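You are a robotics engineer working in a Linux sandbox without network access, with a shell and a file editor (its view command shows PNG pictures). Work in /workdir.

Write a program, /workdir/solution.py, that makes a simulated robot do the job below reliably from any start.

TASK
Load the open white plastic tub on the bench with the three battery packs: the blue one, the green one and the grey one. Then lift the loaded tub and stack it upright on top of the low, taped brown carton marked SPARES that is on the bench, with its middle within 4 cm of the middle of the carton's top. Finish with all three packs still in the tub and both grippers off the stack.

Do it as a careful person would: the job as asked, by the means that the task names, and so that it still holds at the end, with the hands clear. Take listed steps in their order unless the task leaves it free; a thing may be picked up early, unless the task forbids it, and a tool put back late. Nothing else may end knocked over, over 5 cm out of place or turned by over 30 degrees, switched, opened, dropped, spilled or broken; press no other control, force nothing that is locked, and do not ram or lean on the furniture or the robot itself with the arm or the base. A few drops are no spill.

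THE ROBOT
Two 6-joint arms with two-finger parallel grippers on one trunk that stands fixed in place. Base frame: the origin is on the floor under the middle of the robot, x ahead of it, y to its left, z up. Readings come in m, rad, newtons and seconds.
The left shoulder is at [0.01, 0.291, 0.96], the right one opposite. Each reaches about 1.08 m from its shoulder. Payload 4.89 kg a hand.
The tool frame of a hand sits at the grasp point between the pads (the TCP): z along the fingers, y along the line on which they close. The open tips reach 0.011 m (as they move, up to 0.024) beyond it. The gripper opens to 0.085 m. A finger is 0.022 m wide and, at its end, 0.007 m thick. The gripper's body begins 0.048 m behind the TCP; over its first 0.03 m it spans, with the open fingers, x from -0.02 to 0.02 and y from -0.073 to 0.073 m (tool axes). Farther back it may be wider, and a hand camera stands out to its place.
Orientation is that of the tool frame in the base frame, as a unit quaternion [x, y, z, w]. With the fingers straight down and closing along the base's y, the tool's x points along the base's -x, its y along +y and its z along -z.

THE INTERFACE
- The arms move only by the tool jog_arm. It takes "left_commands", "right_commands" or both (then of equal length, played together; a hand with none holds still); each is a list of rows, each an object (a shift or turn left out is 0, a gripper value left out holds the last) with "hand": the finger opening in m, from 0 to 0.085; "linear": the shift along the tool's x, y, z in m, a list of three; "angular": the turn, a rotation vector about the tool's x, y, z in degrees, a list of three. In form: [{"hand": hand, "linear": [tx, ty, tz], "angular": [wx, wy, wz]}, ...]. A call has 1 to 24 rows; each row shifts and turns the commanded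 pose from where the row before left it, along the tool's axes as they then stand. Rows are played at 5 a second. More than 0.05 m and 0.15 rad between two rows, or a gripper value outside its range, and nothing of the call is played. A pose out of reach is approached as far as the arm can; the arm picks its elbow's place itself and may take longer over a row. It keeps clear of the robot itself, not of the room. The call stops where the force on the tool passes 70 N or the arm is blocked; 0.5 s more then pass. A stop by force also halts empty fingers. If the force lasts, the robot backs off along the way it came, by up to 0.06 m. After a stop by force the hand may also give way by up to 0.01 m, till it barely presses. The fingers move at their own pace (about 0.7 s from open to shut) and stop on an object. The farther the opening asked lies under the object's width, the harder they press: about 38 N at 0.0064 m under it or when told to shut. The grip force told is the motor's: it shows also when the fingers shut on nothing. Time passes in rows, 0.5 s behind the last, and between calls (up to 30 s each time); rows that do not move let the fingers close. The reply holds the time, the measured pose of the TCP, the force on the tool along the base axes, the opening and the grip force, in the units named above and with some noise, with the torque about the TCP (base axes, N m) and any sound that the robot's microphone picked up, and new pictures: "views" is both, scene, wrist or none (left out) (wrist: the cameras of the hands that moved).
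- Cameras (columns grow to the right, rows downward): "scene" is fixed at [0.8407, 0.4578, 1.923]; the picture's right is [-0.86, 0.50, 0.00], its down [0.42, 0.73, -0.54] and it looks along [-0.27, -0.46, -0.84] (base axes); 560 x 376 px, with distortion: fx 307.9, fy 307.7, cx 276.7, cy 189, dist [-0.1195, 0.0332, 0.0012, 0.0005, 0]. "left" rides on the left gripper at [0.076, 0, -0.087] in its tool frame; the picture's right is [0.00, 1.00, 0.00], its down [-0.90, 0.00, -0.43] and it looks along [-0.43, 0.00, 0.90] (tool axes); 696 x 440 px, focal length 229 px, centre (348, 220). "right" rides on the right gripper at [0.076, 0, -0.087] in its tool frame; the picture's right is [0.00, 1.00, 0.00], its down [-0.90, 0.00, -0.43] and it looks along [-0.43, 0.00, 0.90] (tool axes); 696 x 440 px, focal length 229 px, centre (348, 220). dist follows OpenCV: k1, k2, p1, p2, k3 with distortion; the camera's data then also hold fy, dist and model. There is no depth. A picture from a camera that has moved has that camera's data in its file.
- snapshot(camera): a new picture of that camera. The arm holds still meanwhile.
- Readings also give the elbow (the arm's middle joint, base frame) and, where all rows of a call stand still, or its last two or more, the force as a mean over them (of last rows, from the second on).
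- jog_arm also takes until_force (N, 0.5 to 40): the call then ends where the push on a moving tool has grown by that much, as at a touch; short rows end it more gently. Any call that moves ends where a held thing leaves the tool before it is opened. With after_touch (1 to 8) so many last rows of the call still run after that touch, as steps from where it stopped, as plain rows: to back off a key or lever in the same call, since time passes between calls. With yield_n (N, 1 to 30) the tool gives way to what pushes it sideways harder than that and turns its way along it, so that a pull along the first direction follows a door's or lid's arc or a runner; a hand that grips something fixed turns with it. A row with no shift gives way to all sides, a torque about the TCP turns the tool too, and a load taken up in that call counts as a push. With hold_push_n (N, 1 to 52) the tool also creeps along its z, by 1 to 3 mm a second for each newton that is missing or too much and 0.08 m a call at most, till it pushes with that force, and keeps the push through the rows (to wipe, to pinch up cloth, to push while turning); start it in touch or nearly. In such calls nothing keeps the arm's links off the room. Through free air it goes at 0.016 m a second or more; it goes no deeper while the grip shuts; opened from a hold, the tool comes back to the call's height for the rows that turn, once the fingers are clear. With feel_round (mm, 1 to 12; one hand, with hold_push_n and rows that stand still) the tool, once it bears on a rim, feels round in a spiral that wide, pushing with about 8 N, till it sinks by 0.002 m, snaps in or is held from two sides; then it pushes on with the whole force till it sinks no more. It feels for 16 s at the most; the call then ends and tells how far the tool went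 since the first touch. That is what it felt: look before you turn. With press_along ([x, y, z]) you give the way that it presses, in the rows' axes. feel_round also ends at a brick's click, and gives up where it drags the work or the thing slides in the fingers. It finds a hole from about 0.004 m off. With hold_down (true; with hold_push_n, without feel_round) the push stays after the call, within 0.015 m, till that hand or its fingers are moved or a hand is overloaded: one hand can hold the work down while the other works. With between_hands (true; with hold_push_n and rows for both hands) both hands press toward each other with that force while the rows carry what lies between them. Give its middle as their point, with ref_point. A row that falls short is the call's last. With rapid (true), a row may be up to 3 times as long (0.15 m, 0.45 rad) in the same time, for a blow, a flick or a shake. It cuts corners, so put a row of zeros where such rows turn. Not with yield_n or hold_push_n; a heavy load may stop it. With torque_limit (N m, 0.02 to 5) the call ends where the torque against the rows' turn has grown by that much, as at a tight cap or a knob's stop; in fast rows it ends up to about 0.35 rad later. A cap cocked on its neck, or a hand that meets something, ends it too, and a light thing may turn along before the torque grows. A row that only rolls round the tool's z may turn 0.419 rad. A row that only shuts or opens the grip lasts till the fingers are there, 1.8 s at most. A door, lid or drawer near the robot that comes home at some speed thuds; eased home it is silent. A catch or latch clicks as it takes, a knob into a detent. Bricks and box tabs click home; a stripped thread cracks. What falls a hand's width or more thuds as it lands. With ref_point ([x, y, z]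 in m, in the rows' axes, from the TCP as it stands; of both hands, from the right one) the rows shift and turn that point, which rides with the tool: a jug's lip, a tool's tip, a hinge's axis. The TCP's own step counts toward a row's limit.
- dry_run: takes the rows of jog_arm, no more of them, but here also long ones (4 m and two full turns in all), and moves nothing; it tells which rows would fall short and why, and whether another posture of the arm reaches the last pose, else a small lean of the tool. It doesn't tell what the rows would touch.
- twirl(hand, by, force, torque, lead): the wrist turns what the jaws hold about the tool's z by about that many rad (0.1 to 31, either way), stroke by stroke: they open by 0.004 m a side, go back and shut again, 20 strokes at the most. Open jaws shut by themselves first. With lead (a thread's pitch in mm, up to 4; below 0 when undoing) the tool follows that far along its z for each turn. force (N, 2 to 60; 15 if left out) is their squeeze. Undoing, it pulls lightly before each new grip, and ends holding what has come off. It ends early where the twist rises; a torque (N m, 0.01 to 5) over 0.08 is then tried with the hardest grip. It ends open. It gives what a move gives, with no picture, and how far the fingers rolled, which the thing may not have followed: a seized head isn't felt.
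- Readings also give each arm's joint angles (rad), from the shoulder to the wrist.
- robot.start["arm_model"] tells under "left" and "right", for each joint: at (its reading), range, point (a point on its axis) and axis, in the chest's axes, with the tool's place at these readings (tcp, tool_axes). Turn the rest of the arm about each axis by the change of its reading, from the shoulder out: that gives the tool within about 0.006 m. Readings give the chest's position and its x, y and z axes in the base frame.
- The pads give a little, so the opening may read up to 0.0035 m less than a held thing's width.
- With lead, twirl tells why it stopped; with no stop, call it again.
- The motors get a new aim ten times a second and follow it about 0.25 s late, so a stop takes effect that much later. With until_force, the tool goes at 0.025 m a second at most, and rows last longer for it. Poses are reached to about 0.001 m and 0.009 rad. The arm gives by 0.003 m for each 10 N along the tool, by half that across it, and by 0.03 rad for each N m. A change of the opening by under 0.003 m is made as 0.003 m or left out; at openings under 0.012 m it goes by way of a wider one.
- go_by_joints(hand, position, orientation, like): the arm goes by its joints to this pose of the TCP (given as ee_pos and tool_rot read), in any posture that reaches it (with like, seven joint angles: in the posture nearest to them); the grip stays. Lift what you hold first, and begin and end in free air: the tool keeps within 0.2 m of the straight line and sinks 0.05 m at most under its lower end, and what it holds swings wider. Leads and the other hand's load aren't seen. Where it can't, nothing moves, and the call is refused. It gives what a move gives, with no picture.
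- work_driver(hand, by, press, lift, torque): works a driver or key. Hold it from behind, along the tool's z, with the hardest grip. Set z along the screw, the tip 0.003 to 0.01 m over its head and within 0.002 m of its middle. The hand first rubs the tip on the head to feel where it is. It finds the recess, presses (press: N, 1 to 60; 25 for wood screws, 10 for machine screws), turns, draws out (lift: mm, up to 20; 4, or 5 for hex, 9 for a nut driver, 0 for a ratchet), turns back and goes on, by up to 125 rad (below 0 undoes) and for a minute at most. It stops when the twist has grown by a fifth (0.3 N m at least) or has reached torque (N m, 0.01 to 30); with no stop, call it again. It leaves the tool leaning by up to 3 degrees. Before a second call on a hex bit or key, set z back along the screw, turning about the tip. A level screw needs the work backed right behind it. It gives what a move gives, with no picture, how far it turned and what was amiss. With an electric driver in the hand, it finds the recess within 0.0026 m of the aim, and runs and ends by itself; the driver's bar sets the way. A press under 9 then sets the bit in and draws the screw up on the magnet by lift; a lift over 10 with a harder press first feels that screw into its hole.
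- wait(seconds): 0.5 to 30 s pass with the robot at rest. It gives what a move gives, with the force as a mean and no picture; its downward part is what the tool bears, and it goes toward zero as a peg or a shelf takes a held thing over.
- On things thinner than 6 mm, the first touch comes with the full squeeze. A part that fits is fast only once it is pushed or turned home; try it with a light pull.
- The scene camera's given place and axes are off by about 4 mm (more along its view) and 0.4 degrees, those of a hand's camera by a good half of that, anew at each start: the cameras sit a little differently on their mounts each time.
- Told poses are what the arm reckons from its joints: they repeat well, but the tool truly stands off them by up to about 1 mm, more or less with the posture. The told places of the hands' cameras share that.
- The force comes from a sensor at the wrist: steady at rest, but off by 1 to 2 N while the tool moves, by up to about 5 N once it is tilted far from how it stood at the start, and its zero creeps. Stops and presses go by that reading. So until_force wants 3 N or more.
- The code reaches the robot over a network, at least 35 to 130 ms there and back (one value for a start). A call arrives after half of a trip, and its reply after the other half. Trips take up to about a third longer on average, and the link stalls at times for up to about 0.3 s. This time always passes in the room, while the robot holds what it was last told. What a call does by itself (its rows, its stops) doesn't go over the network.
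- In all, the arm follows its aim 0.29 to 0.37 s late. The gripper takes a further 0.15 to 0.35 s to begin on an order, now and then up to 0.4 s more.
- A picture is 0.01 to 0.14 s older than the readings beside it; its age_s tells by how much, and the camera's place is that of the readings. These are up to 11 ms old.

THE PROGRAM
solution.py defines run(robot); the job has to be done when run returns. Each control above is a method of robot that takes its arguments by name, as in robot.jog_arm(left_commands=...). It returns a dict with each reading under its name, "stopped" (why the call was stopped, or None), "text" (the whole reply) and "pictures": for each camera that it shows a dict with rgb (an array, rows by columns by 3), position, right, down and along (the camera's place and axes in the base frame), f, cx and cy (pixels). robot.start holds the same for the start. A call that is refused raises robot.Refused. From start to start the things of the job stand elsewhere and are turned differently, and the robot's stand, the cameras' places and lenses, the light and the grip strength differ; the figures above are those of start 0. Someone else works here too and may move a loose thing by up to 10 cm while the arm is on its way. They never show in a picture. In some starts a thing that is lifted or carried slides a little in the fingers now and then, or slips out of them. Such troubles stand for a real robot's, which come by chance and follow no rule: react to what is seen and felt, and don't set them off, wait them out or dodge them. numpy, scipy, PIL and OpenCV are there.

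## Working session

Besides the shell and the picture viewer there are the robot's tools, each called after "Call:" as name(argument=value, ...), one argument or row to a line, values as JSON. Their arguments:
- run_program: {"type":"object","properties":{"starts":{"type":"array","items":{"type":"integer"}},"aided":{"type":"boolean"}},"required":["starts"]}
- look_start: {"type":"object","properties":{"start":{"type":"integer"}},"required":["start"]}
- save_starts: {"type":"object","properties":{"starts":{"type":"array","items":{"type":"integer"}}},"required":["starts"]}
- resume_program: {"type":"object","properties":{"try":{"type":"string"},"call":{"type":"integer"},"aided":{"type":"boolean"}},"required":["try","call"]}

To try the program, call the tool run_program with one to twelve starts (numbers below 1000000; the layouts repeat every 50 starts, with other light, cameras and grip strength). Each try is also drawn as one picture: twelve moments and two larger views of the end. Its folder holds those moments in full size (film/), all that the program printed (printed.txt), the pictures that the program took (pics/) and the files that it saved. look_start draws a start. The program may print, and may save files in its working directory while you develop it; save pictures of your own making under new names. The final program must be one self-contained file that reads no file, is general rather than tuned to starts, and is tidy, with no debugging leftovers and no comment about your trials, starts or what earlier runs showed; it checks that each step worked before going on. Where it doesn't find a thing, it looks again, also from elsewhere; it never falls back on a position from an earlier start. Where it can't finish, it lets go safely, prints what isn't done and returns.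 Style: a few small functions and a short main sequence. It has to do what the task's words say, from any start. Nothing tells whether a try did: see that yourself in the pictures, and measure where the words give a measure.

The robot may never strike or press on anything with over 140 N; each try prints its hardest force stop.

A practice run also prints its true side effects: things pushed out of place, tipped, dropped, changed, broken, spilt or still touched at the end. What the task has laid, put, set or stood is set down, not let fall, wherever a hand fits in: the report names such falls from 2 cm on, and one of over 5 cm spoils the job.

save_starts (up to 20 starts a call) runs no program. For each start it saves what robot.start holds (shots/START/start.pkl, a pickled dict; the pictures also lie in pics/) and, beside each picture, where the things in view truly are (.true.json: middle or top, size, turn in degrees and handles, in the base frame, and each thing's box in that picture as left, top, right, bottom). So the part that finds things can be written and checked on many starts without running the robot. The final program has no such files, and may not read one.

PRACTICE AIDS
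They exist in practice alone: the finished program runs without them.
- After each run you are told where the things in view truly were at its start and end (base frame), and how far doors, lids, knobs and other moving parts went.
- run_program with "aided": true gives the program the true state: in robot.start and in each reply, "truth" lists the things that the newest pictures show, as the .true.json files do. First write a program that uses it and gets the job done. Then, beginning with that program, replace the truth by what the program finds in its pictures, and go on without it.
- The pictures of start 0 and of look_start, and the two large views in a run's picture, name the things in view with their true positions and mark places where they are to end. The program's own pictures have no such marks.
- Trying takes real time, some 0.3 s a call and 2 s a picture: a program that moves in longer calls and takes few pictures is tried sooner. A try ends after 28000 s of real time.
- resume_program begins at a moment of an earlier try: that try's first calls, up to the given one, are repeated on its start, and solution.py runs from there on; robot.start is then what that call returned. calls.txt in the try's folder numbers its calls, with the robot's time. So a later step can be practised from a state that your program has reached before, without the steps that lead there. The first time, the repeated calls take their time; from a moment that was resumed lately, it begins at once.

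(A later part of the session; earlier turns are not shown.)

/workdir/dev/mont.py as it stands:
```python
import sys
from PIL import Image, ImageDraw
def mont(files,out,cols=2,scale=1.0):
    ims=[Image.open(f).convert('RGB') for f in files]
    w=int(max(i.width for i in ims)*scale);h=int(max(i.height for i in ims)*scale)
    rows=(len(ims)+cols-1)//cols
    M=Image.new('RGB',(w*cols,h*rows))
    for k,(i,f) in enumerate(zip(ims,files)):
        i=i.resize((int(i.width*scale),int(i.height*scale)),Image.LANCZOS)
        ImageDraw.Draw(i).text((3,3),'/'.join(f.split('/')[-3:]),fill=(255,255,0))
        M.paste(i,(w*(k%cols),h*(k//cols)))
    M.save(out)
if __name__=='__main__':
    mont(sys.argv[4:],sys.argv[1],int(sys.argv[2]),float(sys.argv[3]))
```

Call:
run_program(
  starts=[0,1,2,3,4,5,6,7,8,9,10,11],
  aided=true,
)

```text
start 0: the program ran to its end; ended at 9 s after 3 calls; force stops 0; side effects: none; picture: runs/006_start0/film.png
truly, at the start (base frame, m): battery pack middle [0.624, 0.136, 0.927], turned -63.0 degrees; storage tub middle [0.748, 0.042, 1.0], turned 95.0 degrees; battery pack middle [0.829, 0.288, 0.927], turned 130.0 degrees; battery pack middle [0.679, 0.282, 0.927], turned -77.0 degrees; cardboard box middle [0.688, -0.365, 0.955], turned -83.0 degrees
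truly, at the end (base frame, m): battery pack middle [0.624, 0.136, 0.927], turned -63.0 degrees; storage tub middle [0.748, 0.042, 1.0], turned 95.0 degrees; battery pack middle [0.829, 0.288, 0.927], turned 130.0 degrees; battery pack middle [0.679, 0.282, 0.927], turned -77.0 degrees; cardboard box middle [0.688, -0.365, 0.955], turned -83.0 degrees; hand brush middle [0.878, -0.241, 0.939], turned -90.0 degrees; servo horn middle [0.941, 0.221, 0.958], turned to 22.0 degrees (shut -70.0, open 70.0); sweep key middle [0.9, 0.278, 0.934], slid to -0.0 (shut 0.0, open 0.002); servo tester switch middle [0.901, 0.344, 0.938], slid to 0.0 (shut 0.0, open 0.01); servo dial middle [0.929, 0.309, 0.943], turned to 0.0 degrees (shut 0.0, open 120.0); servo tester middle [0.935, 0.27, 0.927], turned -90.0 degrees; sanding block middle [0.69, 0.46, 0.915], turned -85.0 degrees; drive gear middle [0.905, 0.1, 0.907], turned -90.0 degrees; printed panel middle [0.82, 0.46, 0.906], turned -87.0 degrees; screwdriver middle [0.956, -0.223, 0.906], turned -119.0 degrees
truly, parts that move: servo tester switch slides from 0 (shut) to 10 (open) mm: 0 at the start, 0 to 0 on the way, 0 at the end; sweep key slides from 0 (shut) to 2 (open) mm: -0 at the start, -0 to -0 on the way, -0 at the end; servo dial turns from 0 (shut) to 120 (open) degrees: 0 at the start, 0 to 0 on the way, 0 at the end; servo horn turns from -70 (shut) to 70 (open) degrees: 22 at the start, 22 to 22 on the way, 22 at the end; vice jaw slides from 0 (shut) to 80 (open) mm: 0 at the start, 0 to 0 on the way, 0 at the end; test key slides from 0 (shut) to 2 (open) mm: -0 at the start, -0 to -0 on the way, -0 at the end
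None [0.6702, 0.3599, 1.2499] [0.6708, -0.1203, 1.2504]
None [0.6698, 0.1196, 1.249] [0.6696, -0.4006, 1.2502]
None [0.6996, 0.2195, 1.2514] [0.7, -0.2197, 1.2502]

start 1: the program ran to its end; ended at 9 s after 3 calls; force stops 0; side effects: none; picture: runs/006_start1/film.png
truly, at the start (base frame, m): battery pack middle [0.634, 0.059, 0.927], turned -116.0 degrees; storage tub middle [0.656, -0.182, 1.0], turned 81.0 degrees; battery pack middle [0.777, 0.185, 0.927], turned 66.0 degrees; battery pack middle [0.668, 0.231, 0.927], turned -88.0 degrees; cardboard box middle [0.69, -0.444, 0.955], turned -97.0 degrees
truly, at the end (base frame, m): battery pack middle [0.634, 0.059, 0.927], turned -116.0 degrees; storage tub middle [0.656, -0.182, 1.0], turned 81.0 degrees; battery pack middle [0.777, 0.185, 0.927], turned 66.0 degrees; battery pack middle [0.668, 0.231, 0.927], turned -88.0 degrees; cardboard box middle [0.69, -0.444, 0.955], turned -97.0 degrees; hand brush middle [0.878, -0.291, 0.939], turned -90.0 degrees; sweep key middle [0.9, 0.228, 0.934], slid to -0.0 (shut 0.0, open 0.002); servo tester switch middle [0.901, 0.294, 0.938], slid to 0.0 (shut 0.0, open 0.01); servo horn middle [0.941, 0.171, 0.958], turned to 22.0 degrees (shut -70.0, open 70.0); servo dial middle [0.929, 0.259, 0.943], turned to 0.0 degrees (shut 0.0, open 120.0); sanding block middle [0.69, 0.41, 0.915], turned -85.0 degrees; servo tester middle [0.935, 0.22, 0.927], turned -90.0 degrees; printed panel middle [0.82, 0.41, 0.906], turned -87.0 degrees; drive gear middle [0.905, 0.05, 0.907], turned -90.0 degrees; screwdriver middle [0.956, -0.273, 0.906], turned -119.0 degrees; servo middle [0.907, 0.43, 0.92], turned -96.0 degrees
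truly, parts that move: vice jaw slides from 0 (shut) to 80 (open) mm: 0 at the start, 0 to 0 on the way, 0 at the end; servo tester switch slides from 0 (shut) to 10 (open) mm: 0 at the start, 0 to 0 on the way, 0 at the end; sweep key slides from 0 (shut) to 2 (open) mm: -0 at the start, -0 to -0 on the way, -0 at the end; servo dial turns from 0 (shut) to 120 (open) degrees: 0 at the start, 0 to 0 on the way, 0 at the end; vice screw bar turns from 0 (shut) to 200 (open) degrees: 0 at the start, 0 to 0 on the way, 0 at the end; servo horn turns from -70 (shut) to 70 (open) degrees: 22 at the start, 22 to 22 on the way, 22 at the end; test key slides from 0 (shut) to 2 (open) mm: -0 at the start, -0 to -0 on the way, -0 at the end
None [0.6696, 0.3603, 1.2512] [0.6699, -0.1193, 1.2508]
None [0.6711, 0.1198, 1.2482] [0.6697, -0.3998, 1.2493]
None [0.6998, 0.2206, 1.2498] [0.6999, -0.22, 1.2507]

start 2: the program ran to its end; ended at 9 s after 3 calls; force stops 0; side effects: none; picture: runs/006_start2/film.png
truly, at the start (base frame, m): battery pack middle [0.672, 0.2, 0.927], turned 61.0 degrees; storage tub middle [0.685, 0.001, 1.0], turned -64.0 degrees; battery pack middle [0.777, 0.324, 0.927], turned -4.0 degrees; battery pack middle [0.607, 0.306, 0.927], turned 179.0 degrees; cardboard box middle [0.636, -0.399, 0.955], turned 81.0 degrees
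truly, at the end (base frame, m): battery pack middle [0.672, 0.2, 0.927], turned 61.0 degrees; storage tub middle [0.685, 0.001, 1.0], turned -64.0 degrees; battery pack middle [0.777, 0.324, 0.927], turned -4.0 degrees; battery pack middle [0.607, 0.306, 0.927], turned 179.0 degrees; cardboard box middle [0.636, -0.399, 0.955], turned 81.0 degrees; hand brush middle [0.828, -0.24, 0.939], turned -90.0 degrees; servo horn middle [0.891, 0.221, 0.958], turned to 22.0 degrees (shut -70.0, open 70.0); sweep key middle [0.85, 0.278, 0.934], slid to -0.0 (shut 0.0, open 0.002); servo dial middle [0.879, 0.309, 0.943], turned to 0.0 degrees (shut 0.0, open 120.0); servo tester switch middle [0.851, 0.344, 0.938], slid to 0.0 (shut 0.0, open 0.01); servo tester middle [0.885, 0.27, 0.927], turned -90.0 degrees; drive gear middle [0.855, 0.1, 0.907], turned -90.0 degrees; screwdriver middle [0.906, -0.223, 0.906], turned -119.0 degrees; sanding block middle [0.64, 0.46, 0.915], turned -85.0 degrees; right board plug middle [1.037, -0.238, 1.001], turned -90.0 degrees; left board plug middle [1.045, -0.205, 1.004], turned -90.0 degrees
truly, parts that move: servo tester switch slides from 0 (shut) to 10 (open) mm: 0 at the start, 0 to 0 on the way, 0 at the end; sweep key slides from 0 (shut) to 2 (open) mm: -0 at the start, -0 to -0 on the way, -0 at the end; servo dial turns from 0 (shut) to 120 (open) degrees: 0 at the start, 0 to 0 on the way, 0 at the end; servo horn turns from -70 (shut) to 70 (open) degrees: 22 at the start, 22 to 22 on the way, 22 at the end; test key slides from 0 (shut) to 2 (open) mm: -0 at the start, -0 to -0 on the way, -0 at the end; flux remover bottle trigger turns from 0 (shut) to 20 (open) degrees: -0 at the start, -0 to -0 on the way, -0 at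 the end
None [0.6699, 0.3599, 1.2496] [0.6697, -0.1197, 1.2494]
None [0.6703, 0.1192, 1.25] [0.6704, -0.4001, 1.2505]
None [0.7, 0.221, 1.2495] [0.6998, -0.2191, 1.2504]

start 3: the program ran to its end; ended at 8 s after 3 calls; force stops 0; side effects: none; picture: runs/006_start3/film.png
truly, at the start (base frame, m): battery pack middle [0.688, 0.232, 0.927], turned 51.0 degrees; storage tub middle [0.71, -0.108, 1.0], turned -140.0 degrees; battery pack middle [0.775, 0.193, 0.927], turned -117.0 degrees; battery pack middle [0.731, 0.336, 0.927], turned -17.0 degrees; cardboard box middle [0.72, -0.37, 0.955], turned -90.0 degrees
truly, at the end (base frame, m): battery pack middle [0.688, 0.232, 0.927], turned 51.0 degrees; storage tub middle [0.71, -0.108, 1.0], turned -140.0 degrees; battery pack middle [0.775, 0.193, 0.927], turned -117.0 degrees; battery pack middle [0.731, 0.336, 0.927], turned -17.0 degrees; cardboard box middle [0.72, -0.37, 0.955], turned -90.0 degrees; hand brush middle [0.878, -0.241, 0.939], turned -90.0 degrees; servo horn middle [0.941, 0.221, 0.958], turned to 22.0 degrees (shut -70.0, open 70.0); sweep key middle [0.9, 0.278, 0.934], slid to -0.0 (shut 0.0, open 0.002); servo tester switch middle [0.901, 0.344, 0.938], slid to 0.0 (shut 0.0, open 0.01); servo dial middle [0.929, 0.309, 0.943], turned to 0.0 degrees (shut 0.0, open 120.0); servo tester middle [0.935, 0.27, 0.927], turned -90.0 degrees; sanding block middle [0.69, 0.46, 0.915], turned -85.0 degrees; drive gear middle [0.905, 0.1, 0.907], turned -90.0 degrees; printed panel middle [0.82, 0.46, 0.906], turned -87.0 degrees; screwdriver middle [0.956, -0.223, 0.906], turned -119.0 degrees
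truly, parts that move: servo tester switch slides from 0 (shut) to 10 (open) mm: 0 at the start, 0 to 0 on the way, 0 at the end; sweep key slides from 0 (shut) to 2 (open) mm: -0 at the start, -0 to -0 on the way, -0 at the end; servo dial turns from 0 (shut) to 120 (open) degrees: 0 at the start, 0 to 0 on the way, 0 at the end; vice jaw slides from 0 (shut) to 80 (open) mm: 0 at the start, 0 to 0 on the way, 0 at the end; servo horn turns from -70 (shut) to 70 (open) degrees: 22 at the start, 22 to 22 on the way, 22 at the end; test key slides from 0 (shut) to 2 (open) mm: -0 at the start, -0 to -0 on the way, -0 at the end; flux remover bottle trigger turns from 0 (shut) to 20 (open) degrees: -0 at the start, -0 to -0 on the way, -0 at the end
None [0.6697, 0.3608, 1.2498] [0.6693, -0.1196, 1.2501]
None [0.6703, 0.1195, 1.2504] [0.6704, -0.4007, 1.2501]
None [0.6999, 0.22, 1.2498] [0.7001, -0.2201, 1.2494]

start 4: the program ran to its end; ended at 10 s after 3 calls; force stops 0; side effects: none; picture: runs/006_start4/film.png
truly, at the start (base frame, m): battery pack middle [0.663, 0.12, 0.927], turned -121.0 degrees; storage tub middle [0.658, -0.059, 1.0], turned 115.0 degrees; battery pack middle [0.733, 0.24, 0.927], turned -151.0 degrees; battery pack middle [0.636, 0.348, 0.927], turned -157.0 degrees; cardboard box middle [0.65, -0.452, 0.955], turned 174.0 degrees
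truly, at the end (base frame, m): battery pack middle [0.663, 0.12, 0.927], turned -121.0 degrees; storage tub middle [0.658, -0.059, 1.0], turned 115.0 degrees; battery pack middle [0.733, 0.24, 0.927], turned -151.0 degrees; battery pack middle [0.636, 0.348, 0.927], turned -157.0 degrees; cardboard box middle [0.65, -0.452, 0.955], turned 174.0 degrees; hand brush middle [0.828, -0.24, 0.939], turned -90.0 degrees; servo horn middle [0.891, 0.221, 0.958], turned to 22.0 degrees (shut -70.0, open 70.0); sweep key middle [0.85, 0.278, 0.934], slid to -0.0 (shut 0.0, open 0.002); servo dial middle [0.879, 0.309, 0.943], turned to 0.0 degrees (shut 0.0, open 120.0); servo tester switch middle [0.851, 0.344, 0.938], slid to 0.0 (shut 0.0, open 0.01); servo tester middle [0.885, 0.27, 0.927], turned -90.0 degrees; drive gear middle [0.855, 0.1, 0.907], turned -90.0 degrees; screwdriver middle [0.906, -0.223, 0.906], turned -119.0 degrees; sanding block middle [0.64, 0.46, 0.915], turned -85.0 degrees; right board plug middle [1.037, -0.238, 1.001], turned -90.0 degrees; left board plug middle [1.045, -0.205, 1.004], turned -90.0 degrees
truly, parts that move: servo tester switch slides from 0 (shut) to 10 (open) mm: 0 at the start, 0 to 0 on the way, 0 at the end; sweep key slides from 0 (shut) to 2 (open) mm: -0 at the start, -0 to -0 on the way, -0 at the end; servo dial turns from 0 (shut) to 120 (open) degrees: 0 at the start, 0 to 0 on the way, 0 at the end; servo horn turns from -70 (shut) to 70 (open) degrees: 22 at the start, 22 to 22 on the way, 22 at the end; vice jaw slides from 0 (shut) to 80 (open) mm: 0 at the start, 0 to 0 on the way, 0 at the end; test key slides from 0 (shut) to 2 (open) mm: -0 at the start, -0 to -0 on the way, -0 at the end; flux remover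 bottle trigger turns from 0 (shut) to 20 (open) degrees: -0 at the start, -0 to -0 on the way, -0 at the end
None [0.6698, 0.3601, 1.25] [0.6698, -0.1208, 1.2506]
None [0.6694, 0.1193, 1.2495] [0.6697, -0.4011, 1.2498]
None [0.7003, 0.2205, 1.25] [0.6993, -0.2193, 1.2493]

start 5: the program ran to its end; ended at 11 s after 3 calls; force stops 0; side effects: none; picture: runs/006_start5/film.png
truly, at the start (base frame, m): battery pack middle [0.652, 0.246, 0.927], turned -8.0 degrees; storage tub middle [0.722, -0.135, 1.0], turned 172.0 degrees; battery pack middle [0.768, 0.192, 0.927], turned -152.0 degrees; battery pack middle [0.727, 0.324, 0.927], turned -153.0 degrees; cardboard box middle [0.709, -0.348, 0.955], turned -104.0 degrees
truly, at the end (base frame, m): battery pack middle [0.652, 0.246, 0.927], turned -8.0 degrees; storage tub middle [0.722, -0.135, 1.0], turned 172.0 degrees; battery pack middle [0.768, 0.192, 0.927], turned -152.0 degrees; battery pack middle [0.727, 0.324, 0.927], turned -153.0 degrees; cardboard box middle [0.709, -0.348, 0.955], turned -104.0 degrees; hand brush middle [0.878, -0.241, 0.939], turned -90.0 degrees; servo horn middle [0.941, 0.221, 0.958], turned to 22.0 degrees (shut -70.0, open 70.0); sweep key middle [0.9, 0.278, 0.934], slid to -0.0 (shut 0.0, open 0.002); servo tester switch middle [0.901, 0.344, 0.938], slid to 0.0 (shut 0.0, open 0.01); servo dial middle [0.929, 0.309, 0.943], turned to 0.0 degrees (shut 0.0, open 120.0); servo tester middle [0.935, 0.27, 0.927], turned -90.0 degrees; sanding block middle [0.69, 0.46, 0.915], turned -85.0 degrees; drive gear middle [0.905, 0.1, 0.907], turned -90.0 degrees; printed panel middle [0.82, 0.46, 0.906], turned -87.0 degrees; screwdriver middle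 [0.956, -0.223, 0.906], turned -119.0 degrees
truly, parts that move: servo tester switch slides from 0 (shut) to 10 (open) mm: 0 at the start, 0 to 0 on the way, 0 at the end; sweep key slides from 0 (shut) to 2 (open) mm: -0 at the start, -0 to -0 on the way, -0 at the end; servo dial turns from 0 (shut) to 120 (open) degrees: 0 at the start, 0 to 0 on the way, 0 at the end; vice jaw slides from 0 (shut) to 80 (open) mm: 0 at the start, 0 to 0 on the way, 0 at the end; servo horn turns from -70 (shut) to 70 (open) degrees: 22 at the start, 22 to 22 on the way, 22 at the end; test key slides from 0 (shut) to 2 (open) mm: -0 at the start, -0 to -0 on the way, -0 at the end
None [0.6694, 0.3597, 1.2496] [0.6693, -0.1198, 1.2509]
None [0.6707, 0.1208, 1.2495] [0.6707, -0.4, 1.2492]
None [0.7003, 0.2189, 1.2499] [0.7001, -0.2201, 1.2508]

start 6: the program ran to its end; ended at 11 s after 3 calls; force stops 0; side effects: none; picture: runs/006_start6/film.png
truly, at the start (base frame, m): battery pack middle [0.543, 0.058, 0.927], turned -81.0 degrees; storage tub middle [0.603, -0.244, 1.0], turned 175.0 degrees; battery pack middle [0.662, 0.135, 0.927], turned 59.0 degrees; battery pack middle [0.579, 0.299, 0.927], turned -63.0 degrees; cardboard box middle [0.614, -0.453, 0.955], turned 86.0 degrees
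truly, at the end (base frame, m): battery pack middle [0.543, 0.058, 0.927], turned -81.0 degrees; storage tub middle [0.603, -0.244, 1.0], turned 175.0 degrees; battery pack middle [0.662, 0.135, 0.927], turned 59.0 degrees; battery pack middle [0.579, 0.299, 0.927], turned -63.0 degrees; cardboard box middle [0.614, -0.453, 0.955], turned 86.0 degrees; hand brush middle [0.778, -0.29, 0.939], turned -90.0 degrees; servo horn middle [0.841, 0.172, 0.958], turned to 22.0 degrees (shut -70.0, open 70.0); sweep key middle [0.8, 0.228, 0.934], slid to -0.0 (shut 0.0, open 0.002); servo dial middle [0.829, 0.259, 0.943], turned to 0.0 degrees (shut 0.0, open 120.0); servo tester switch middle [0.801, 0.294, 0.938], slid to 0.0 (shut 0.0, open 0.01); servo tester middle [0.835, 0.22, 0.927], turned -90.0 degrees; screwdriver middle [0.856, -0.273, 0.906], turned -119.0 degrees; left board plug middle [0.995, -0.255, 1.004], turned -90.0 degrees; right board plug middle [0.987, -0.288, 1.001], turned -90.0 degrees; output key middle [0.953, 0.276, 0.962], slid to -0.0 (shut 0.0, open 0.002); printed panel middle [0.72, 0.41, 0.906], turned -87.0 degrees
truly, parts that move: servo tester switch slides from 0 (shut) to 10 (open) mm: 0 at the start, 0 to 0 on the way, 0 at the end; servo dial turns from 0 (shut) to 120 (open) degrees: 0 at the start, 0 to 0 on the way, 0 at the end; sweep key slides from 0 (shut) to 2 (open) mm: -0 at the start, -0 to -0 on the way, -0 at the end; servo horn turns from -70 (shut) to 70 (open) degrees: 22 at the start, 22 to 22 on the way, 22 at the end; voltage dial turns from 0 (shut) to 120 (open) degrees: 0 at the start, 0 to 0 on the way, 0 at the end; test key slides from 0 (shut) to 2 (open) mm: -0 at the start, -0 to -0 on the way, -0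 at the end; output key slides from 0 (shut) to 2 (open) mm: -0 at the start, -0 to -0 on the way, -0 at the end
None [0.6692, 0.3589, 1.2514] [0.6694, -0.1195, 1.2501]
None [0.6698, 0.1202, 1.2496] [0.6711, -0.3996, 1.2497]
None [0.7004, 0.221, 1.2484] [0.6987, -0.2216, 1.25]

start 7: the program ran to its end; ended at 9 s after 3 calls; force stops 0; side effects: none; picture: runs/006_start7/film.png
truly, at the start (base frame, m): battery pack middle [0.579, 0.214, 0.927], turned 85.0 degrees; storage tub middle [0.62, -0.07, 1.0], turned -93.0 degrees; battery pack middle [0.75, 0.272, 0.927], turned 172.0 degrees; battery pack middle [0.668, 0.209, 0.927], turned 5.0 degrees; cardboard box middle [0.646, -0.396, 0.955], turned -85.0 degrees
truly, at the end (base frame, m): battery pack middle [0.579, 0.214, 0.927], turned 85.0 degrees; storage tub middle [0.62, -0.07, 1.0], turned -93.0 degrees; battery pack middle [0.75, 0.272, 0.927], turned 172.0 degrees; battery pack middle [0.668, 0.209, 0.927], turned 5.0 degrees; cardboard box middle [0.646, -0.396, 0.955], turned -85.0 degrees; hand brush middle [0.828, -0.29, 0.939], turned -90.0 degrees; sweep key middle [0.85, 0.228, 0.934], slid to -0.0 (shut 0.0, open 0.002); servo horn middle [0.891, 0.171, 0.958], turned to 22.0 degrees (shut -70.0, open 70.0); servo tester switch middle [0.851, 0.294, 0.938], slid to 0.0 (shut 0.0, open 0.01); servo dial middle [0.879, 0.259, 0.943], turned to 0.0 degrees (shut 0.0, open 120.0); servo tester middle [0.885, 0.22, 0.927], turned -90.0 degrees; sanding block middle [0.64, 0.41, 0.915], turned -85.0 degrees; printed panel middle [0.77, 0.41, 0.906], turned -87.0 degrees; screwdriver middle [0.906, -0.273, 0.906], turned -119.0 degrees; drive gear middle [0.855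, 0.05, 0.907], turned -90.0 degrees; servo middle [0.857, 0.43, 0.92], turned -96.0 degrees
truly, parts that move: servo tester switch slides from 0 (shut) to 10 (open) mm: 0 at the start, 0 to 0 on the way, 0 at the end; servo dial turns from 0 (shut) to 120 (open) degrees: 0 at the start, 0 to 0 on the way, 0 at the end; sweep key slides from 0 (shut) to 2 (open) mm: -0 at the start, -0 to -0 on the way, -0 at the end; vice jaw slides from 0 (shut) to 80 (open) mm: 0 at the start, 0 to 0 on the way, 0 at the end; servo horn turns from -70 (shut) to 70 (open) degrees: 22 at the start, 22 to 22 on the way, 22 at the end; test key slides from 0 (shut) to 2 (open) mm: -0 at the start, -0 to -0 on the way, -0 at the end; flux remover bottle trigger turns from 0 (shut) to 20 (open) degrees: -0 at the start, -0 to -0 on the way, -0 at the end
None [0.6693, 0.3601, 1.2501] [0.6705, -0.1194, 1.2502]
None [0.6711, 0.1201, 1.2487] [0.6696, -0.4007, 1.2504]
None [0.6992, 0.2205, 1.251] [0.6993, -0.2192, 1.2487]

start 8: the program ran to its end; ended at 10 s after 3 calls; force stops 0; side effects: none; picture: runs/006_start8/film.png
truly, at the start (base frame, m): battery pack middle [0.812, 0.288, 0.927], turned 59.0 degrees; storage tub middle [0.715, -0.085, 1.0], turned 10.0 degrees; battery pack middle [0.818, 0.374, 0.927], turned 27.0 degrees; battery pack middle [0.635, 0.386, 0.927], turned -78.0 degrees; cardboard box middle [0.673, -0.406, 0.955], turned 179.0 degrees
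truly, at the end (base frame, m): battery pack middle [0.812, 0.288, 0.927], turned 59.0 degrees; storage tub middle [0.715, -0.085, 1.0], turned 10.0 degrees; battery pack middle [0.818, 0.374, 0.927], turned 27.0 degrees; battery pack middle [0.635, 0.386, 0.927], turned -78.0 degrees; cardboard box middle [0.673, -0.406, 0.955], turned 179.0 degrees; hand brush middle [0.878, -0.191, 0.939], turned -90.0 degrees; servo horn middle [0.941, 0.271, 0.958], turned to 22.0 degrees (shut -70.0, open 70.0); sweep key middle [0.9, 0.328, 0.934], slid to -0.0 (shut 0.0, open 0.002); drive gear middle [0.905, 0.15, 0.907], turned -90.0 degrees; servo dial middle [0.929, 0.359, 0.943], turned to 0.0 degrees (shut 0.0, open 120.0); servo tester switch middle [0.901, 0.394, 0.938], slid to 0.0 (shut 0.0, open 0.01); servo tester middle [0.935, 0.32, 0.927], turned -90.0 degrees; screwdriver middle [0.923, -0.348, 0.91], turned -145.0 degrees; test key middle [0.879, -0.46, 0.93], slid to -0.0 (shut 0.0, open 0.002); sanding block middle [0.69, 0.51, 0.915], turned -85.0 degrees; screwdriver middle [0.956, -0.173, 0.906], turned -119.0 degrees
truly, parts that move: servo tester switch slides from 0 (shut) to 10 (open) mm: 0 at the start, 0 to 0 on the way, 0 at the end; sweep key slides from 0 (shut) to 2 (open) mm: -0 at the start, -0 to -0 on the way, -0 at the end; servo dial turns from 0 (shut) to 120 (open) degrees: 0 at the start, 0 to 0 on the way, 0 at the end; servo horn turns from -70 (shut) to 70 (open) degrees: 22 at the start, 22 to 22 on the way, 22 at the end; test key slides from 0 (shut) to 2 (open) mm: -0 at the start, -0 to -0 on the way, -0 at the end; flux remover bottle trigger turns from 0 (shut) to 20 (open) degrees: -0 at the start, -0 to -0 on the way,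 -0 at the end
None [0.6699, 0.3605, 1.2503] [0.6701, -0.1197, 1.2506]
None [0.6697, 0.1193, 1.249] [0.6702, -0.3998, 1.2495]
None [0.7, 0.2203, 1.2502] [0.7, -0.2201, 1.249]

start 9: the program ran to its end; ended at 11 s after 3 calls; force stops 0; side effects: none; picture: runs/006_start9/film.png
truly, at the start (base frame, m): battery pack middle [0.784, 0.302, 0.927], turned 169.0 degrees; storage tub middle [0.639, -0.029, 1.0], turned -49.0 degrees; battery pack middle [0.622, 0.225, 0.927], turned -29.0 degrees; battery pack middle [0.642, 0.33, 0.927], turned -144.0 degrees; cardboard box middle [0.644, -0.352, 0.955], turned 167.0 degrees
truly, at the end (base frame, m): battery pack middle [0.784, 0.302, 0.927], turned 169.0 degrees; storage tub middle [0.639, -0.029, 1.0], turned -49.0 degrees; battery pack middle [0.622, 0.225, 0.927], turned -29.0 degrees; battery pack middle [0.642, 0.33, 0.927], turned -144.0 degrees; cardboard box middle [0.644, -0.352, 0.955], turned 167.0 degrees; hand brush middle [0.828, -0.24, 0.939], turned -90.0 degrees; servo horn middle [0.891, 0.221, 0.958], turned to 22.0 degrees (shut -70.0, open 70.0); sweep key middle [0.85, 0.278, 0.934], slid to -0.0 (shut 0.0, open 0.002); servo dial middle [0.879, 0.309, 0.943], turned to 0.0 degrees (shut 0.0, open 120.0); servo tester switch middle [0.851, 0.344, 0.938], slid to 0.0 (shut 0.0, open 0.01); servo tester middle [0.885, 0.27, 0.927], turned -90.0 degrees; drive gear middle [0.855, 0.1, 0.907], turned -90.0 degrees; screwdriver middle [0.906, -0.223, 0.906], turned -119.0 degrees; sanding block middle [0.64, 0.46, 0.915], turned -85.0 degrees; right board plug middle [1.037, -0.238, 1.001], turned -90.0 degrees; left board plug middle [1.045, -0.205, 1.004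], turned -90.0 degrees
truly, parts that move: servo tester switch slides from 0 (shut) to 10 (open) mm: 0 at the start, 0 to 0 on the way, 0 at the end; sweep key slides from 0 (shut) to 2 (open) mm: -0 at the start, -0 to -0 on the way, -0 at the end; servo dial turns from 0 (shut) to 120 (open) degrees: 0 at the start, 0 to 0 on the way, 0 at the end; servo horn turns from -70 (shut) to 70 (open) degrees: 22 at the start, 22 to 22 on the way, 22 at the end; test key slides from 0 (shut) to 2 (open) mm: -0 at the start, -0 to -0 on the way, -0 at the end; flux remover bottle trigger turns from 0 (shut) to 20 (open) degrees: -0 at the start, -0 to -0 on the way, -0 at the end
None [0.67, 0.3599, 1.2506] [0.6701, -0.1198, 1.251]
None [0.67, 0.1208, 1.2496] [0.6704, -0.399, 1.2494]
None [0.6999, 0.2188, 1.2496] [0.6996, -0.221, 1.2504]

start 10: the program ran to its end; ended at 10 s after 3 calls; force stops 0; side effects: none; picture: runs/006_start10/film.png
truly, at the start (base frame, m): battery pack middle [0.614, 0.158, 0.927], turned -138.0 degrees; storage tub middle [0.656, -0.045, 1.0], turned -98.0 degrees; battery pack middle [0.714, 0.165, 0.927], turned 9.0 degrees; battery pack middle [0.609, 0.314, 0.927], turned 152.0 degrees; cardboard box middle [0.646, -0.311, 0.955], turned 97.0 degrees
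truly, at the end (base frame, m): battery pack middle [0.614, 0.158, 0.927], turned -138.0 degrees; storage tub middle [0.656, -0.045, 1.0], turned -98.0 degrees; battery pack middle [0.714, 0.165, 0.927], turned 9.0 degrees; battery pack middle [0.609, 0.314, 0.927], turned 152.0 degrees; cardboard box middle [0.646, -0.311, 0.955], turned 97.0 degrees; hand brush middle [0.828, -0.24, 0.939], turned -90.0 degrees; servo horn middle [0.891, 0.221, 0.958], turned to 22.0 degrees (shut -70.0, open 70.0); sweep key middle [0.85, 0.278, 0.934], slid to -0.0 (shut 0.0, open 0.002); servo dial middle [0.879, 0.309, 0.943], turned to 0.0 degrees (shut 0.0, open 120.0); servo tester switch middle [0.851, 0.344, 0.938], slid to 0.0 (shut 0.0, open 0.01); servo tester middle [0.885, 0.27, 0.927], turned -90.0 degrees; drive gear middle [0.855, 0.1, 0.907], turned -90.0 degrees; screwdriver middle [0.906, -0.223, 0.906], turned -119.0 degrees; sanding block middle [0.64, 0.46, 0.915], turned -85.0 degrees; right board plug middle [1.037, -0.238, 1.001], turned -90.0 degrees; left board plug middle [1.045, -0.205, 1.004], turned -90.0 degrees
truly, parts that move: servo tester switch slides from 0 (shut) to 10 (open) mm: 0 at the start, 0 to 0 on the way, 0 at the end; sweep key slides from 0 (shut) to 2 (open) mm: -0 at the start, -0 to -0 on the way, -0 at the end; servo dial turns from 0 (shut) to 120 (open) degrees: 0 at the start, 0 to 0 on the way, 0 at the end; servo horn turns from -70 (shut) to 70 (open) degrees: 22 at the start, 22 to 22 on the way, 22 at the end; vice jaw slides from 0 (shut) to 80 (open) mm: 0 at the start, 0 to 0 on the way, 0 at the end; test key slides from 0 (shut) to 2 (open) mm: -0 at the start, -0 to -0 on the way, -0 at the end; flux remover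 bottle trigger turns from 0 (shut) to 20 (open) degrees: -0 at the start, -0 to -0 on the way, -0 at the end
None [0.6695, 0.3598, 1.2503] [0.6699, -0.1201, 1.2509]
None [0.6712, 0.1195, 1.2505] [0.6707, -0.3989, 1.2498]
None [0.7003, 0.2203, 1.249] [0.6998, -0.2212, 1.2495]

start 11: the program ran to its end; ended at 9 s after 3 calls; force stops 0; side effects: none; picture: runs/006_start11/film.png
truly, at the start (base frame, m): battery pack middle [0.684, 0.081, 0.927], turned -44.0 degrees; storage tub middle [0.707, -0.091, 1.0], turned 180.0 degrees; battery pack middle [0.708, 0.279, 0.927], turned 88.0 degrees; battery pack middle [0.769, 0.121, 0.927], turned -95.0 degrees; cardboard box middle [0.684, -0.385, 0.955], turned -85.0 degrees
truly, at the end (base frame, m): battery pack middle [0.684, 0.081, 0.927], turned -44.0 degrees; storage tub middle [0.707, -0.091, 1.0], turned 180.0 degrees; battery pack middle [0.708, 0.279, 0.927], turned 88.0 degrees; battery pack middle [0.769, 0.121, 0.927], turned -95.0 degrees; cardboard box middle [0.684, -0.385, 0.955], turned -85.0 degrees; hand brush middle [0.878, -0.241, 0.939], turned -90.0 degrees; servo horn middle [0.941, 0.221, 0.958], turned to 22.0 degrees (shut -70.0, open 70.0); sweep key middle [0.9, 0.278, 0.934], slid to -0.0 (shut 0.0, open 0.002); servo tester switch middle [0.901, 0.344, 0.938], slid to 0.0 (shut 0.0, open 0.01); servo dial middle [0.929, 0.309, 0.943], turned to 0.0 degrees (shut 0.0, open 120.0); servo tester middle [0.935, 0.27, 0.927], turned -90.0 degrees; sanding block middle [0.69, 0.46, 0.915], turned -85.0 degrees; drive gear middle [0.905, 0.1, 0.907], turned -90.0 degrees; printed panel middle [0.82, 0.46, 0.906], turned -87.0 degrees; screwdriver middle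 [0.956, -0.223, 0.906], turned -119.0 degrees
truly, parts that move: servo tester switch slides from 0 (shut) to 10 (open) mm: 0 at the start, 0 to 0 on the way, 0 at the end; sweep key slides from 0 (shut) to 2 (open) mm: -0 at the start, -0 to -0 on the way, -0 at the end; servo dial turns from 0 (shut) to 120 (open) degrees: 0 at the start, 0 to 0 on the way, 0 at the end; vice jaw slides from 0 (shut) to 80 (open) mm: 0 at the start, 0 to 0 on the way, 0 at the end; servo horn turns from -70 (shut) to 70 (open) degrees: 22 at the start, 22 to 22 on the way, 22 at the end; test key slides from 0 (shut) to 2 (open) mm: -0 at the start, -0 to -0 on the way, -0 at the end
None [0.6701, 0.3604, 1.2495] [0.6701, -0.1191, 1.2505]
None [0.67, 0.1188, 1.2501] [0.6696, -0.4004, 1.2502]
None [0.6998, 0.2199, 1.2496] [0.7009, -0.2197, 1.2491]
```

```bash
cd /workdir; ls runs; R=$(ls -d runs/*_start8); ls $R $R/pics; python3 dev/mont.py /tmp/a.png 3 0.85 $(ls runs/*_start8/pics/00[1-3]*.png)  $(ls runs/*_start4/pics/00[1-3]*.png)
```

```text
003_start0
004_start19
005_start19
006_start0
006_start1
006_start10
006_start11
006_start2
006_start3
006_start4
006_start5
006_start6
006_start7
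006_start8
006_start9
runs/006_start8:
calls.txt
film
film.png
log.pkl
pics
printed.txt
solution.py

runs/006_start8/pics:
000_left.json
000_left.png
000_right.json
000_right.png
000_scene.json
000_scene.png
001_left.json
001_left.png
001_right.json
001_right.png
002_left.json
002_left.png
002_right.json
002_right.png
004_left.json
004_left.png
004_right.json
004_right.png
```

View /tmp/a.png

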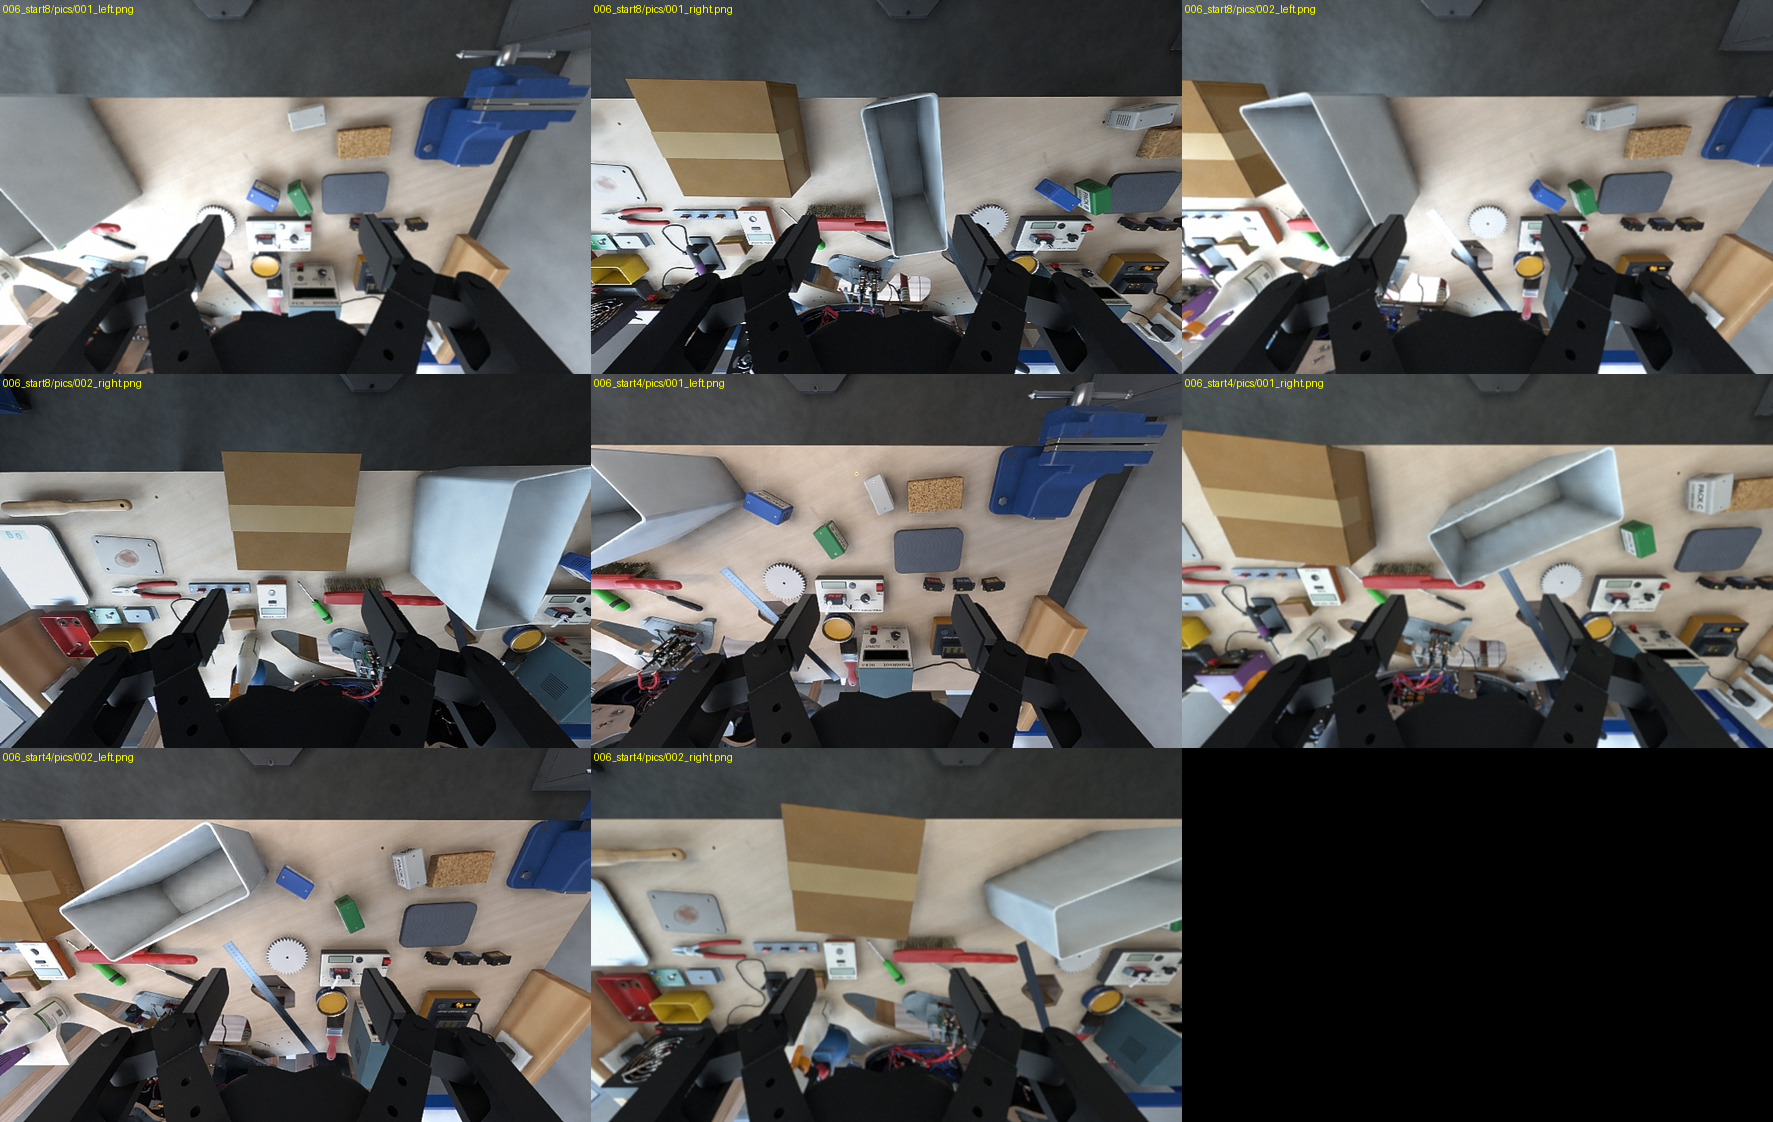

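```bash
cd /workdir; cat > dev/col.py <<'E'
import pickle,glob,cv2,numpy as np
def proj(p,P):
    d=(P-p['position'])@np.array([p['right'],p['down'],p['along']]).T
    return np.stack([p['f']*d[...,0]/d[...,2]+p['cx'],p['f']*d[...,1]/d[...,2]+p['cy']],-1)
def samp(p,P):
    uv=proj(p,P).round().astype(int); ok=(uv[:,0]>=0)&(uv[:,0]<696)&(uv[:,1]>=0)&(uv[:,1]<250)
    if ok.mean()<0.7: return None
    return np.median(p['rgb'][uv[ok,1],uv[ok,0]],0)
def top(t,k=0.35):
    a=np.radians(t['yaw']);R=np.array([[np.cos(a),-np.sin(a)],[np.sin(a),np.cos(a)]])
    g=np.array([(i,j) for i in np.linspace(-k,k,7) for j in np.linspace(-k,k,7)])*t['size'][:2]@R.T+t['centre'][:2]
    return np.c_[g,np.full(len(g),t['foot_top_z'][1])]
def fmt(c): return '   -   -   -' if c is None else '%4d%4d%4d'%(c[1],100*np.log(c[0]/c[1]),100*np.log(c[2]/c[1]))
for f in sorted(glob.glob('runs/006_*/log.pkl')):
    D=pickle.load(open(f,'rb'))
    for e in D['log']:
        if e['tag'] not in('AL','BL','AR'): continue
        p=e['pic'];p['rgb']=cv2.imdecode(p['rgb'],1)
        im=p['rgb'][:250].reshape(-1,3).astype(float)
        m=(im[:,1]>130)&(im.max(1)<250)&(im[:,0]>im[:,2]*1.05)&(im[:,0]<im[:,2]*1.5)
        cs=[samp(p,top(t)) for t in D['truth'] if 'pack' in t['name'] or 'box' in t['name']]
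        print(f[9:-8].ljust(8),e['tag'],'bench',fmt(np.median(im[m],0)),'floor',fmt(np.median(p['rgb'][30:60,150:550].reshape(-1,3),0)),'|','|'.join(fmt(c) for c in cs))
E
python3 dev/col.py
```

```text
start0   AL bench  170   5  -9 floor   61  -3  -3 |  102 -30  44| 152 -54 -23| 186  -1  -1|   -   -   -
start0   AR bench  184  11 -12 floor   69   1  -5 |   91 -45  51| 214  -4   2| 191   3  -4| 129  25 -41
start0   BL bench  172   5 -10 floor   66  -3  -3 |  102 -28  43| 134 -84 -43| 162  -5   1|   -   -   -
start1   AL bench  188   9 -10 floor   66   1  -4 |  115 -41  49| 157 -52 -24| 213   0  -1|   -   -   -
start1   AR bench  190   7  -9 floor   78  -5   0 |  112 -49  56| 141 -87 -43| 206  -2   1| 148  19 -36
start1   BL bench  193   8  -9 floor   78   1  -2 |  150 -23  37| 152 -71 -39| 202   0   0|   -   -   -
start10  AL bench  181   6  -5 floor   71  -2   2 |  128 -30  46| 161 -58 -22| 219   0   0|   -   -   -
start10  AR bench  177   7 -10 floor   75  -8   6 |   99 -60  62| 198 -14  11| 196  -5   4| 147  15 -29
start10  BL bench  181   7  -7 floor   74  -2   2 |  114 -29  50| 142 -73 -34| 193  -3   4| 147  19 -28
start11  AL bench  173   6  -7 floor   68  -1   0 |  103 -47  55| 141 -61 -32| 202  -4   2|   -   -   -
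start11  AR bench  177  10 -10 floor   68   0  -1 |   95 -49  57| 126 -86 -50| 187   0   0| 128  24 -40
start11  BL bench  161   6  -7 floor   68  -2   0 |  104 -39  51| 102 -88 -42| 177  -3   2|   -   -   -
start2   AL bench  164   6  -5 floor   60  -3   3 |  108 -40  54| 128 -66 -27| 190  -2   2|   -   -   -
start2   AR bench  167   8  -6 floor   64  -3   1 |  184 -13  11| 116 -86 -40| 173  -1   2| 122  21 -34
start2   BL bench  157   5  -4 floor   60  -3   1 |   85 -57  64| 106 -90 -38| 160  -4   4|   -   -   -
start3   AL bench  184   6  -3 floor   69  -2   5 |  132 -39  50| 176 -49 -14| 212  -4   5|   -   -   -
start3   AR bench  146  10 -11 floor   76 -12  11 |  102 -69  68| 136 -94 -36| 197 -10   9| 145  11 -26
start3   BL bench  190   6  -3 floor   77  -5   6 |  107 -59  65| 149 -72 -29| 200  -5   7| 167  16 -27
start4   AL bench  168   9  -7 floor   59   0  -1 |  109 -40  52| 140 -58 -28| 185   0   0|   -   -   -
start4   AR bench  179   6 -10 floor   67  -4  -3 |  138 -12   3| 128 -82 -48| 181  -3   0| 130  21 -39
start4   BL bench  161   8  -7 floor   61   0  -1 |   93 -38  57| 105 -80 -40| 161  -1   1|   -   -   -
start5   AL bench  212   6  -7 floor   77  -1   0 |  152 -36  46| 207 -38 -19| 245  -2   1|   -   -   -
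start5   AR bench  178   8  -4 floor   66  -3   4 |   91 -55  65| 128 -84 -42| 187  -2   5| 138  21 -33
start5   BL bench  203   7  -7 floor   78  -3   0 |  116 -54  59| 164 -66 -34| 216  -3   2| 177  17 -27
start6   AL bench  197   9  -6 floor   90  -4  36 |  127 -33  49| 167 -55 -28| 226   1   0|   -   -   -
start6   AR bench  196   7  -6 floor  145  -4   5 |  113 -50  59| 144 -89 -41| 208  -3   5| 155  18 -31
start6   BL bench  188   9  -7 floor  149  13  -6 |  134 -17  41| 149 -63 -36| 196   0   2|   -   -   -
start7   AL bench  162   5  -5 floor   66  -7   5 |  127 -19  39| 149 -56 -21| 202  -3   3|   -   -   -
start7   AR bench  169   7  -9 floor   72  -8   5 |   93 -64  64| 132 -93 -44| 194  -4   4| 147  16 -33
start7   BL bench  161   5  -5 floor   67  -6   2 |  100 -43  55| 122 -91 -39| 187  -5   4|   -   -   -
start8   AL bench  188   4  -6 floor   66  -4   2 |  165 -27  38| 163 -54 -23| 191  -4   2|   -   -   -
start8   AR bench  153   3  -9 floor   58 -10   6 |   81 -70  68| 103 -92 -43| 136  -4   4| 120  16 -34
start8   BL bench  176   4  -6 floor   68  -7   2 |  107 -57  60| 129 -87 -42| 170  -4   1|   -   -   -
start9   AL bench  172   6  -8 floor   64  -1  -3 |  115 -41  49| 154 -44 -31| 199  -2  -1|   -   -   -
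start9   AR bench  191   9  -9 floor   74  -1  -1 |  101 -58  61| 136 -85 -49| 194   0   0| 133  24 -40
start9   BL bench  162   6  -9 floor   59  -1  -3 |   81 -63  63| 119 -73 -44| 164  -3   0|   -   -   -
```

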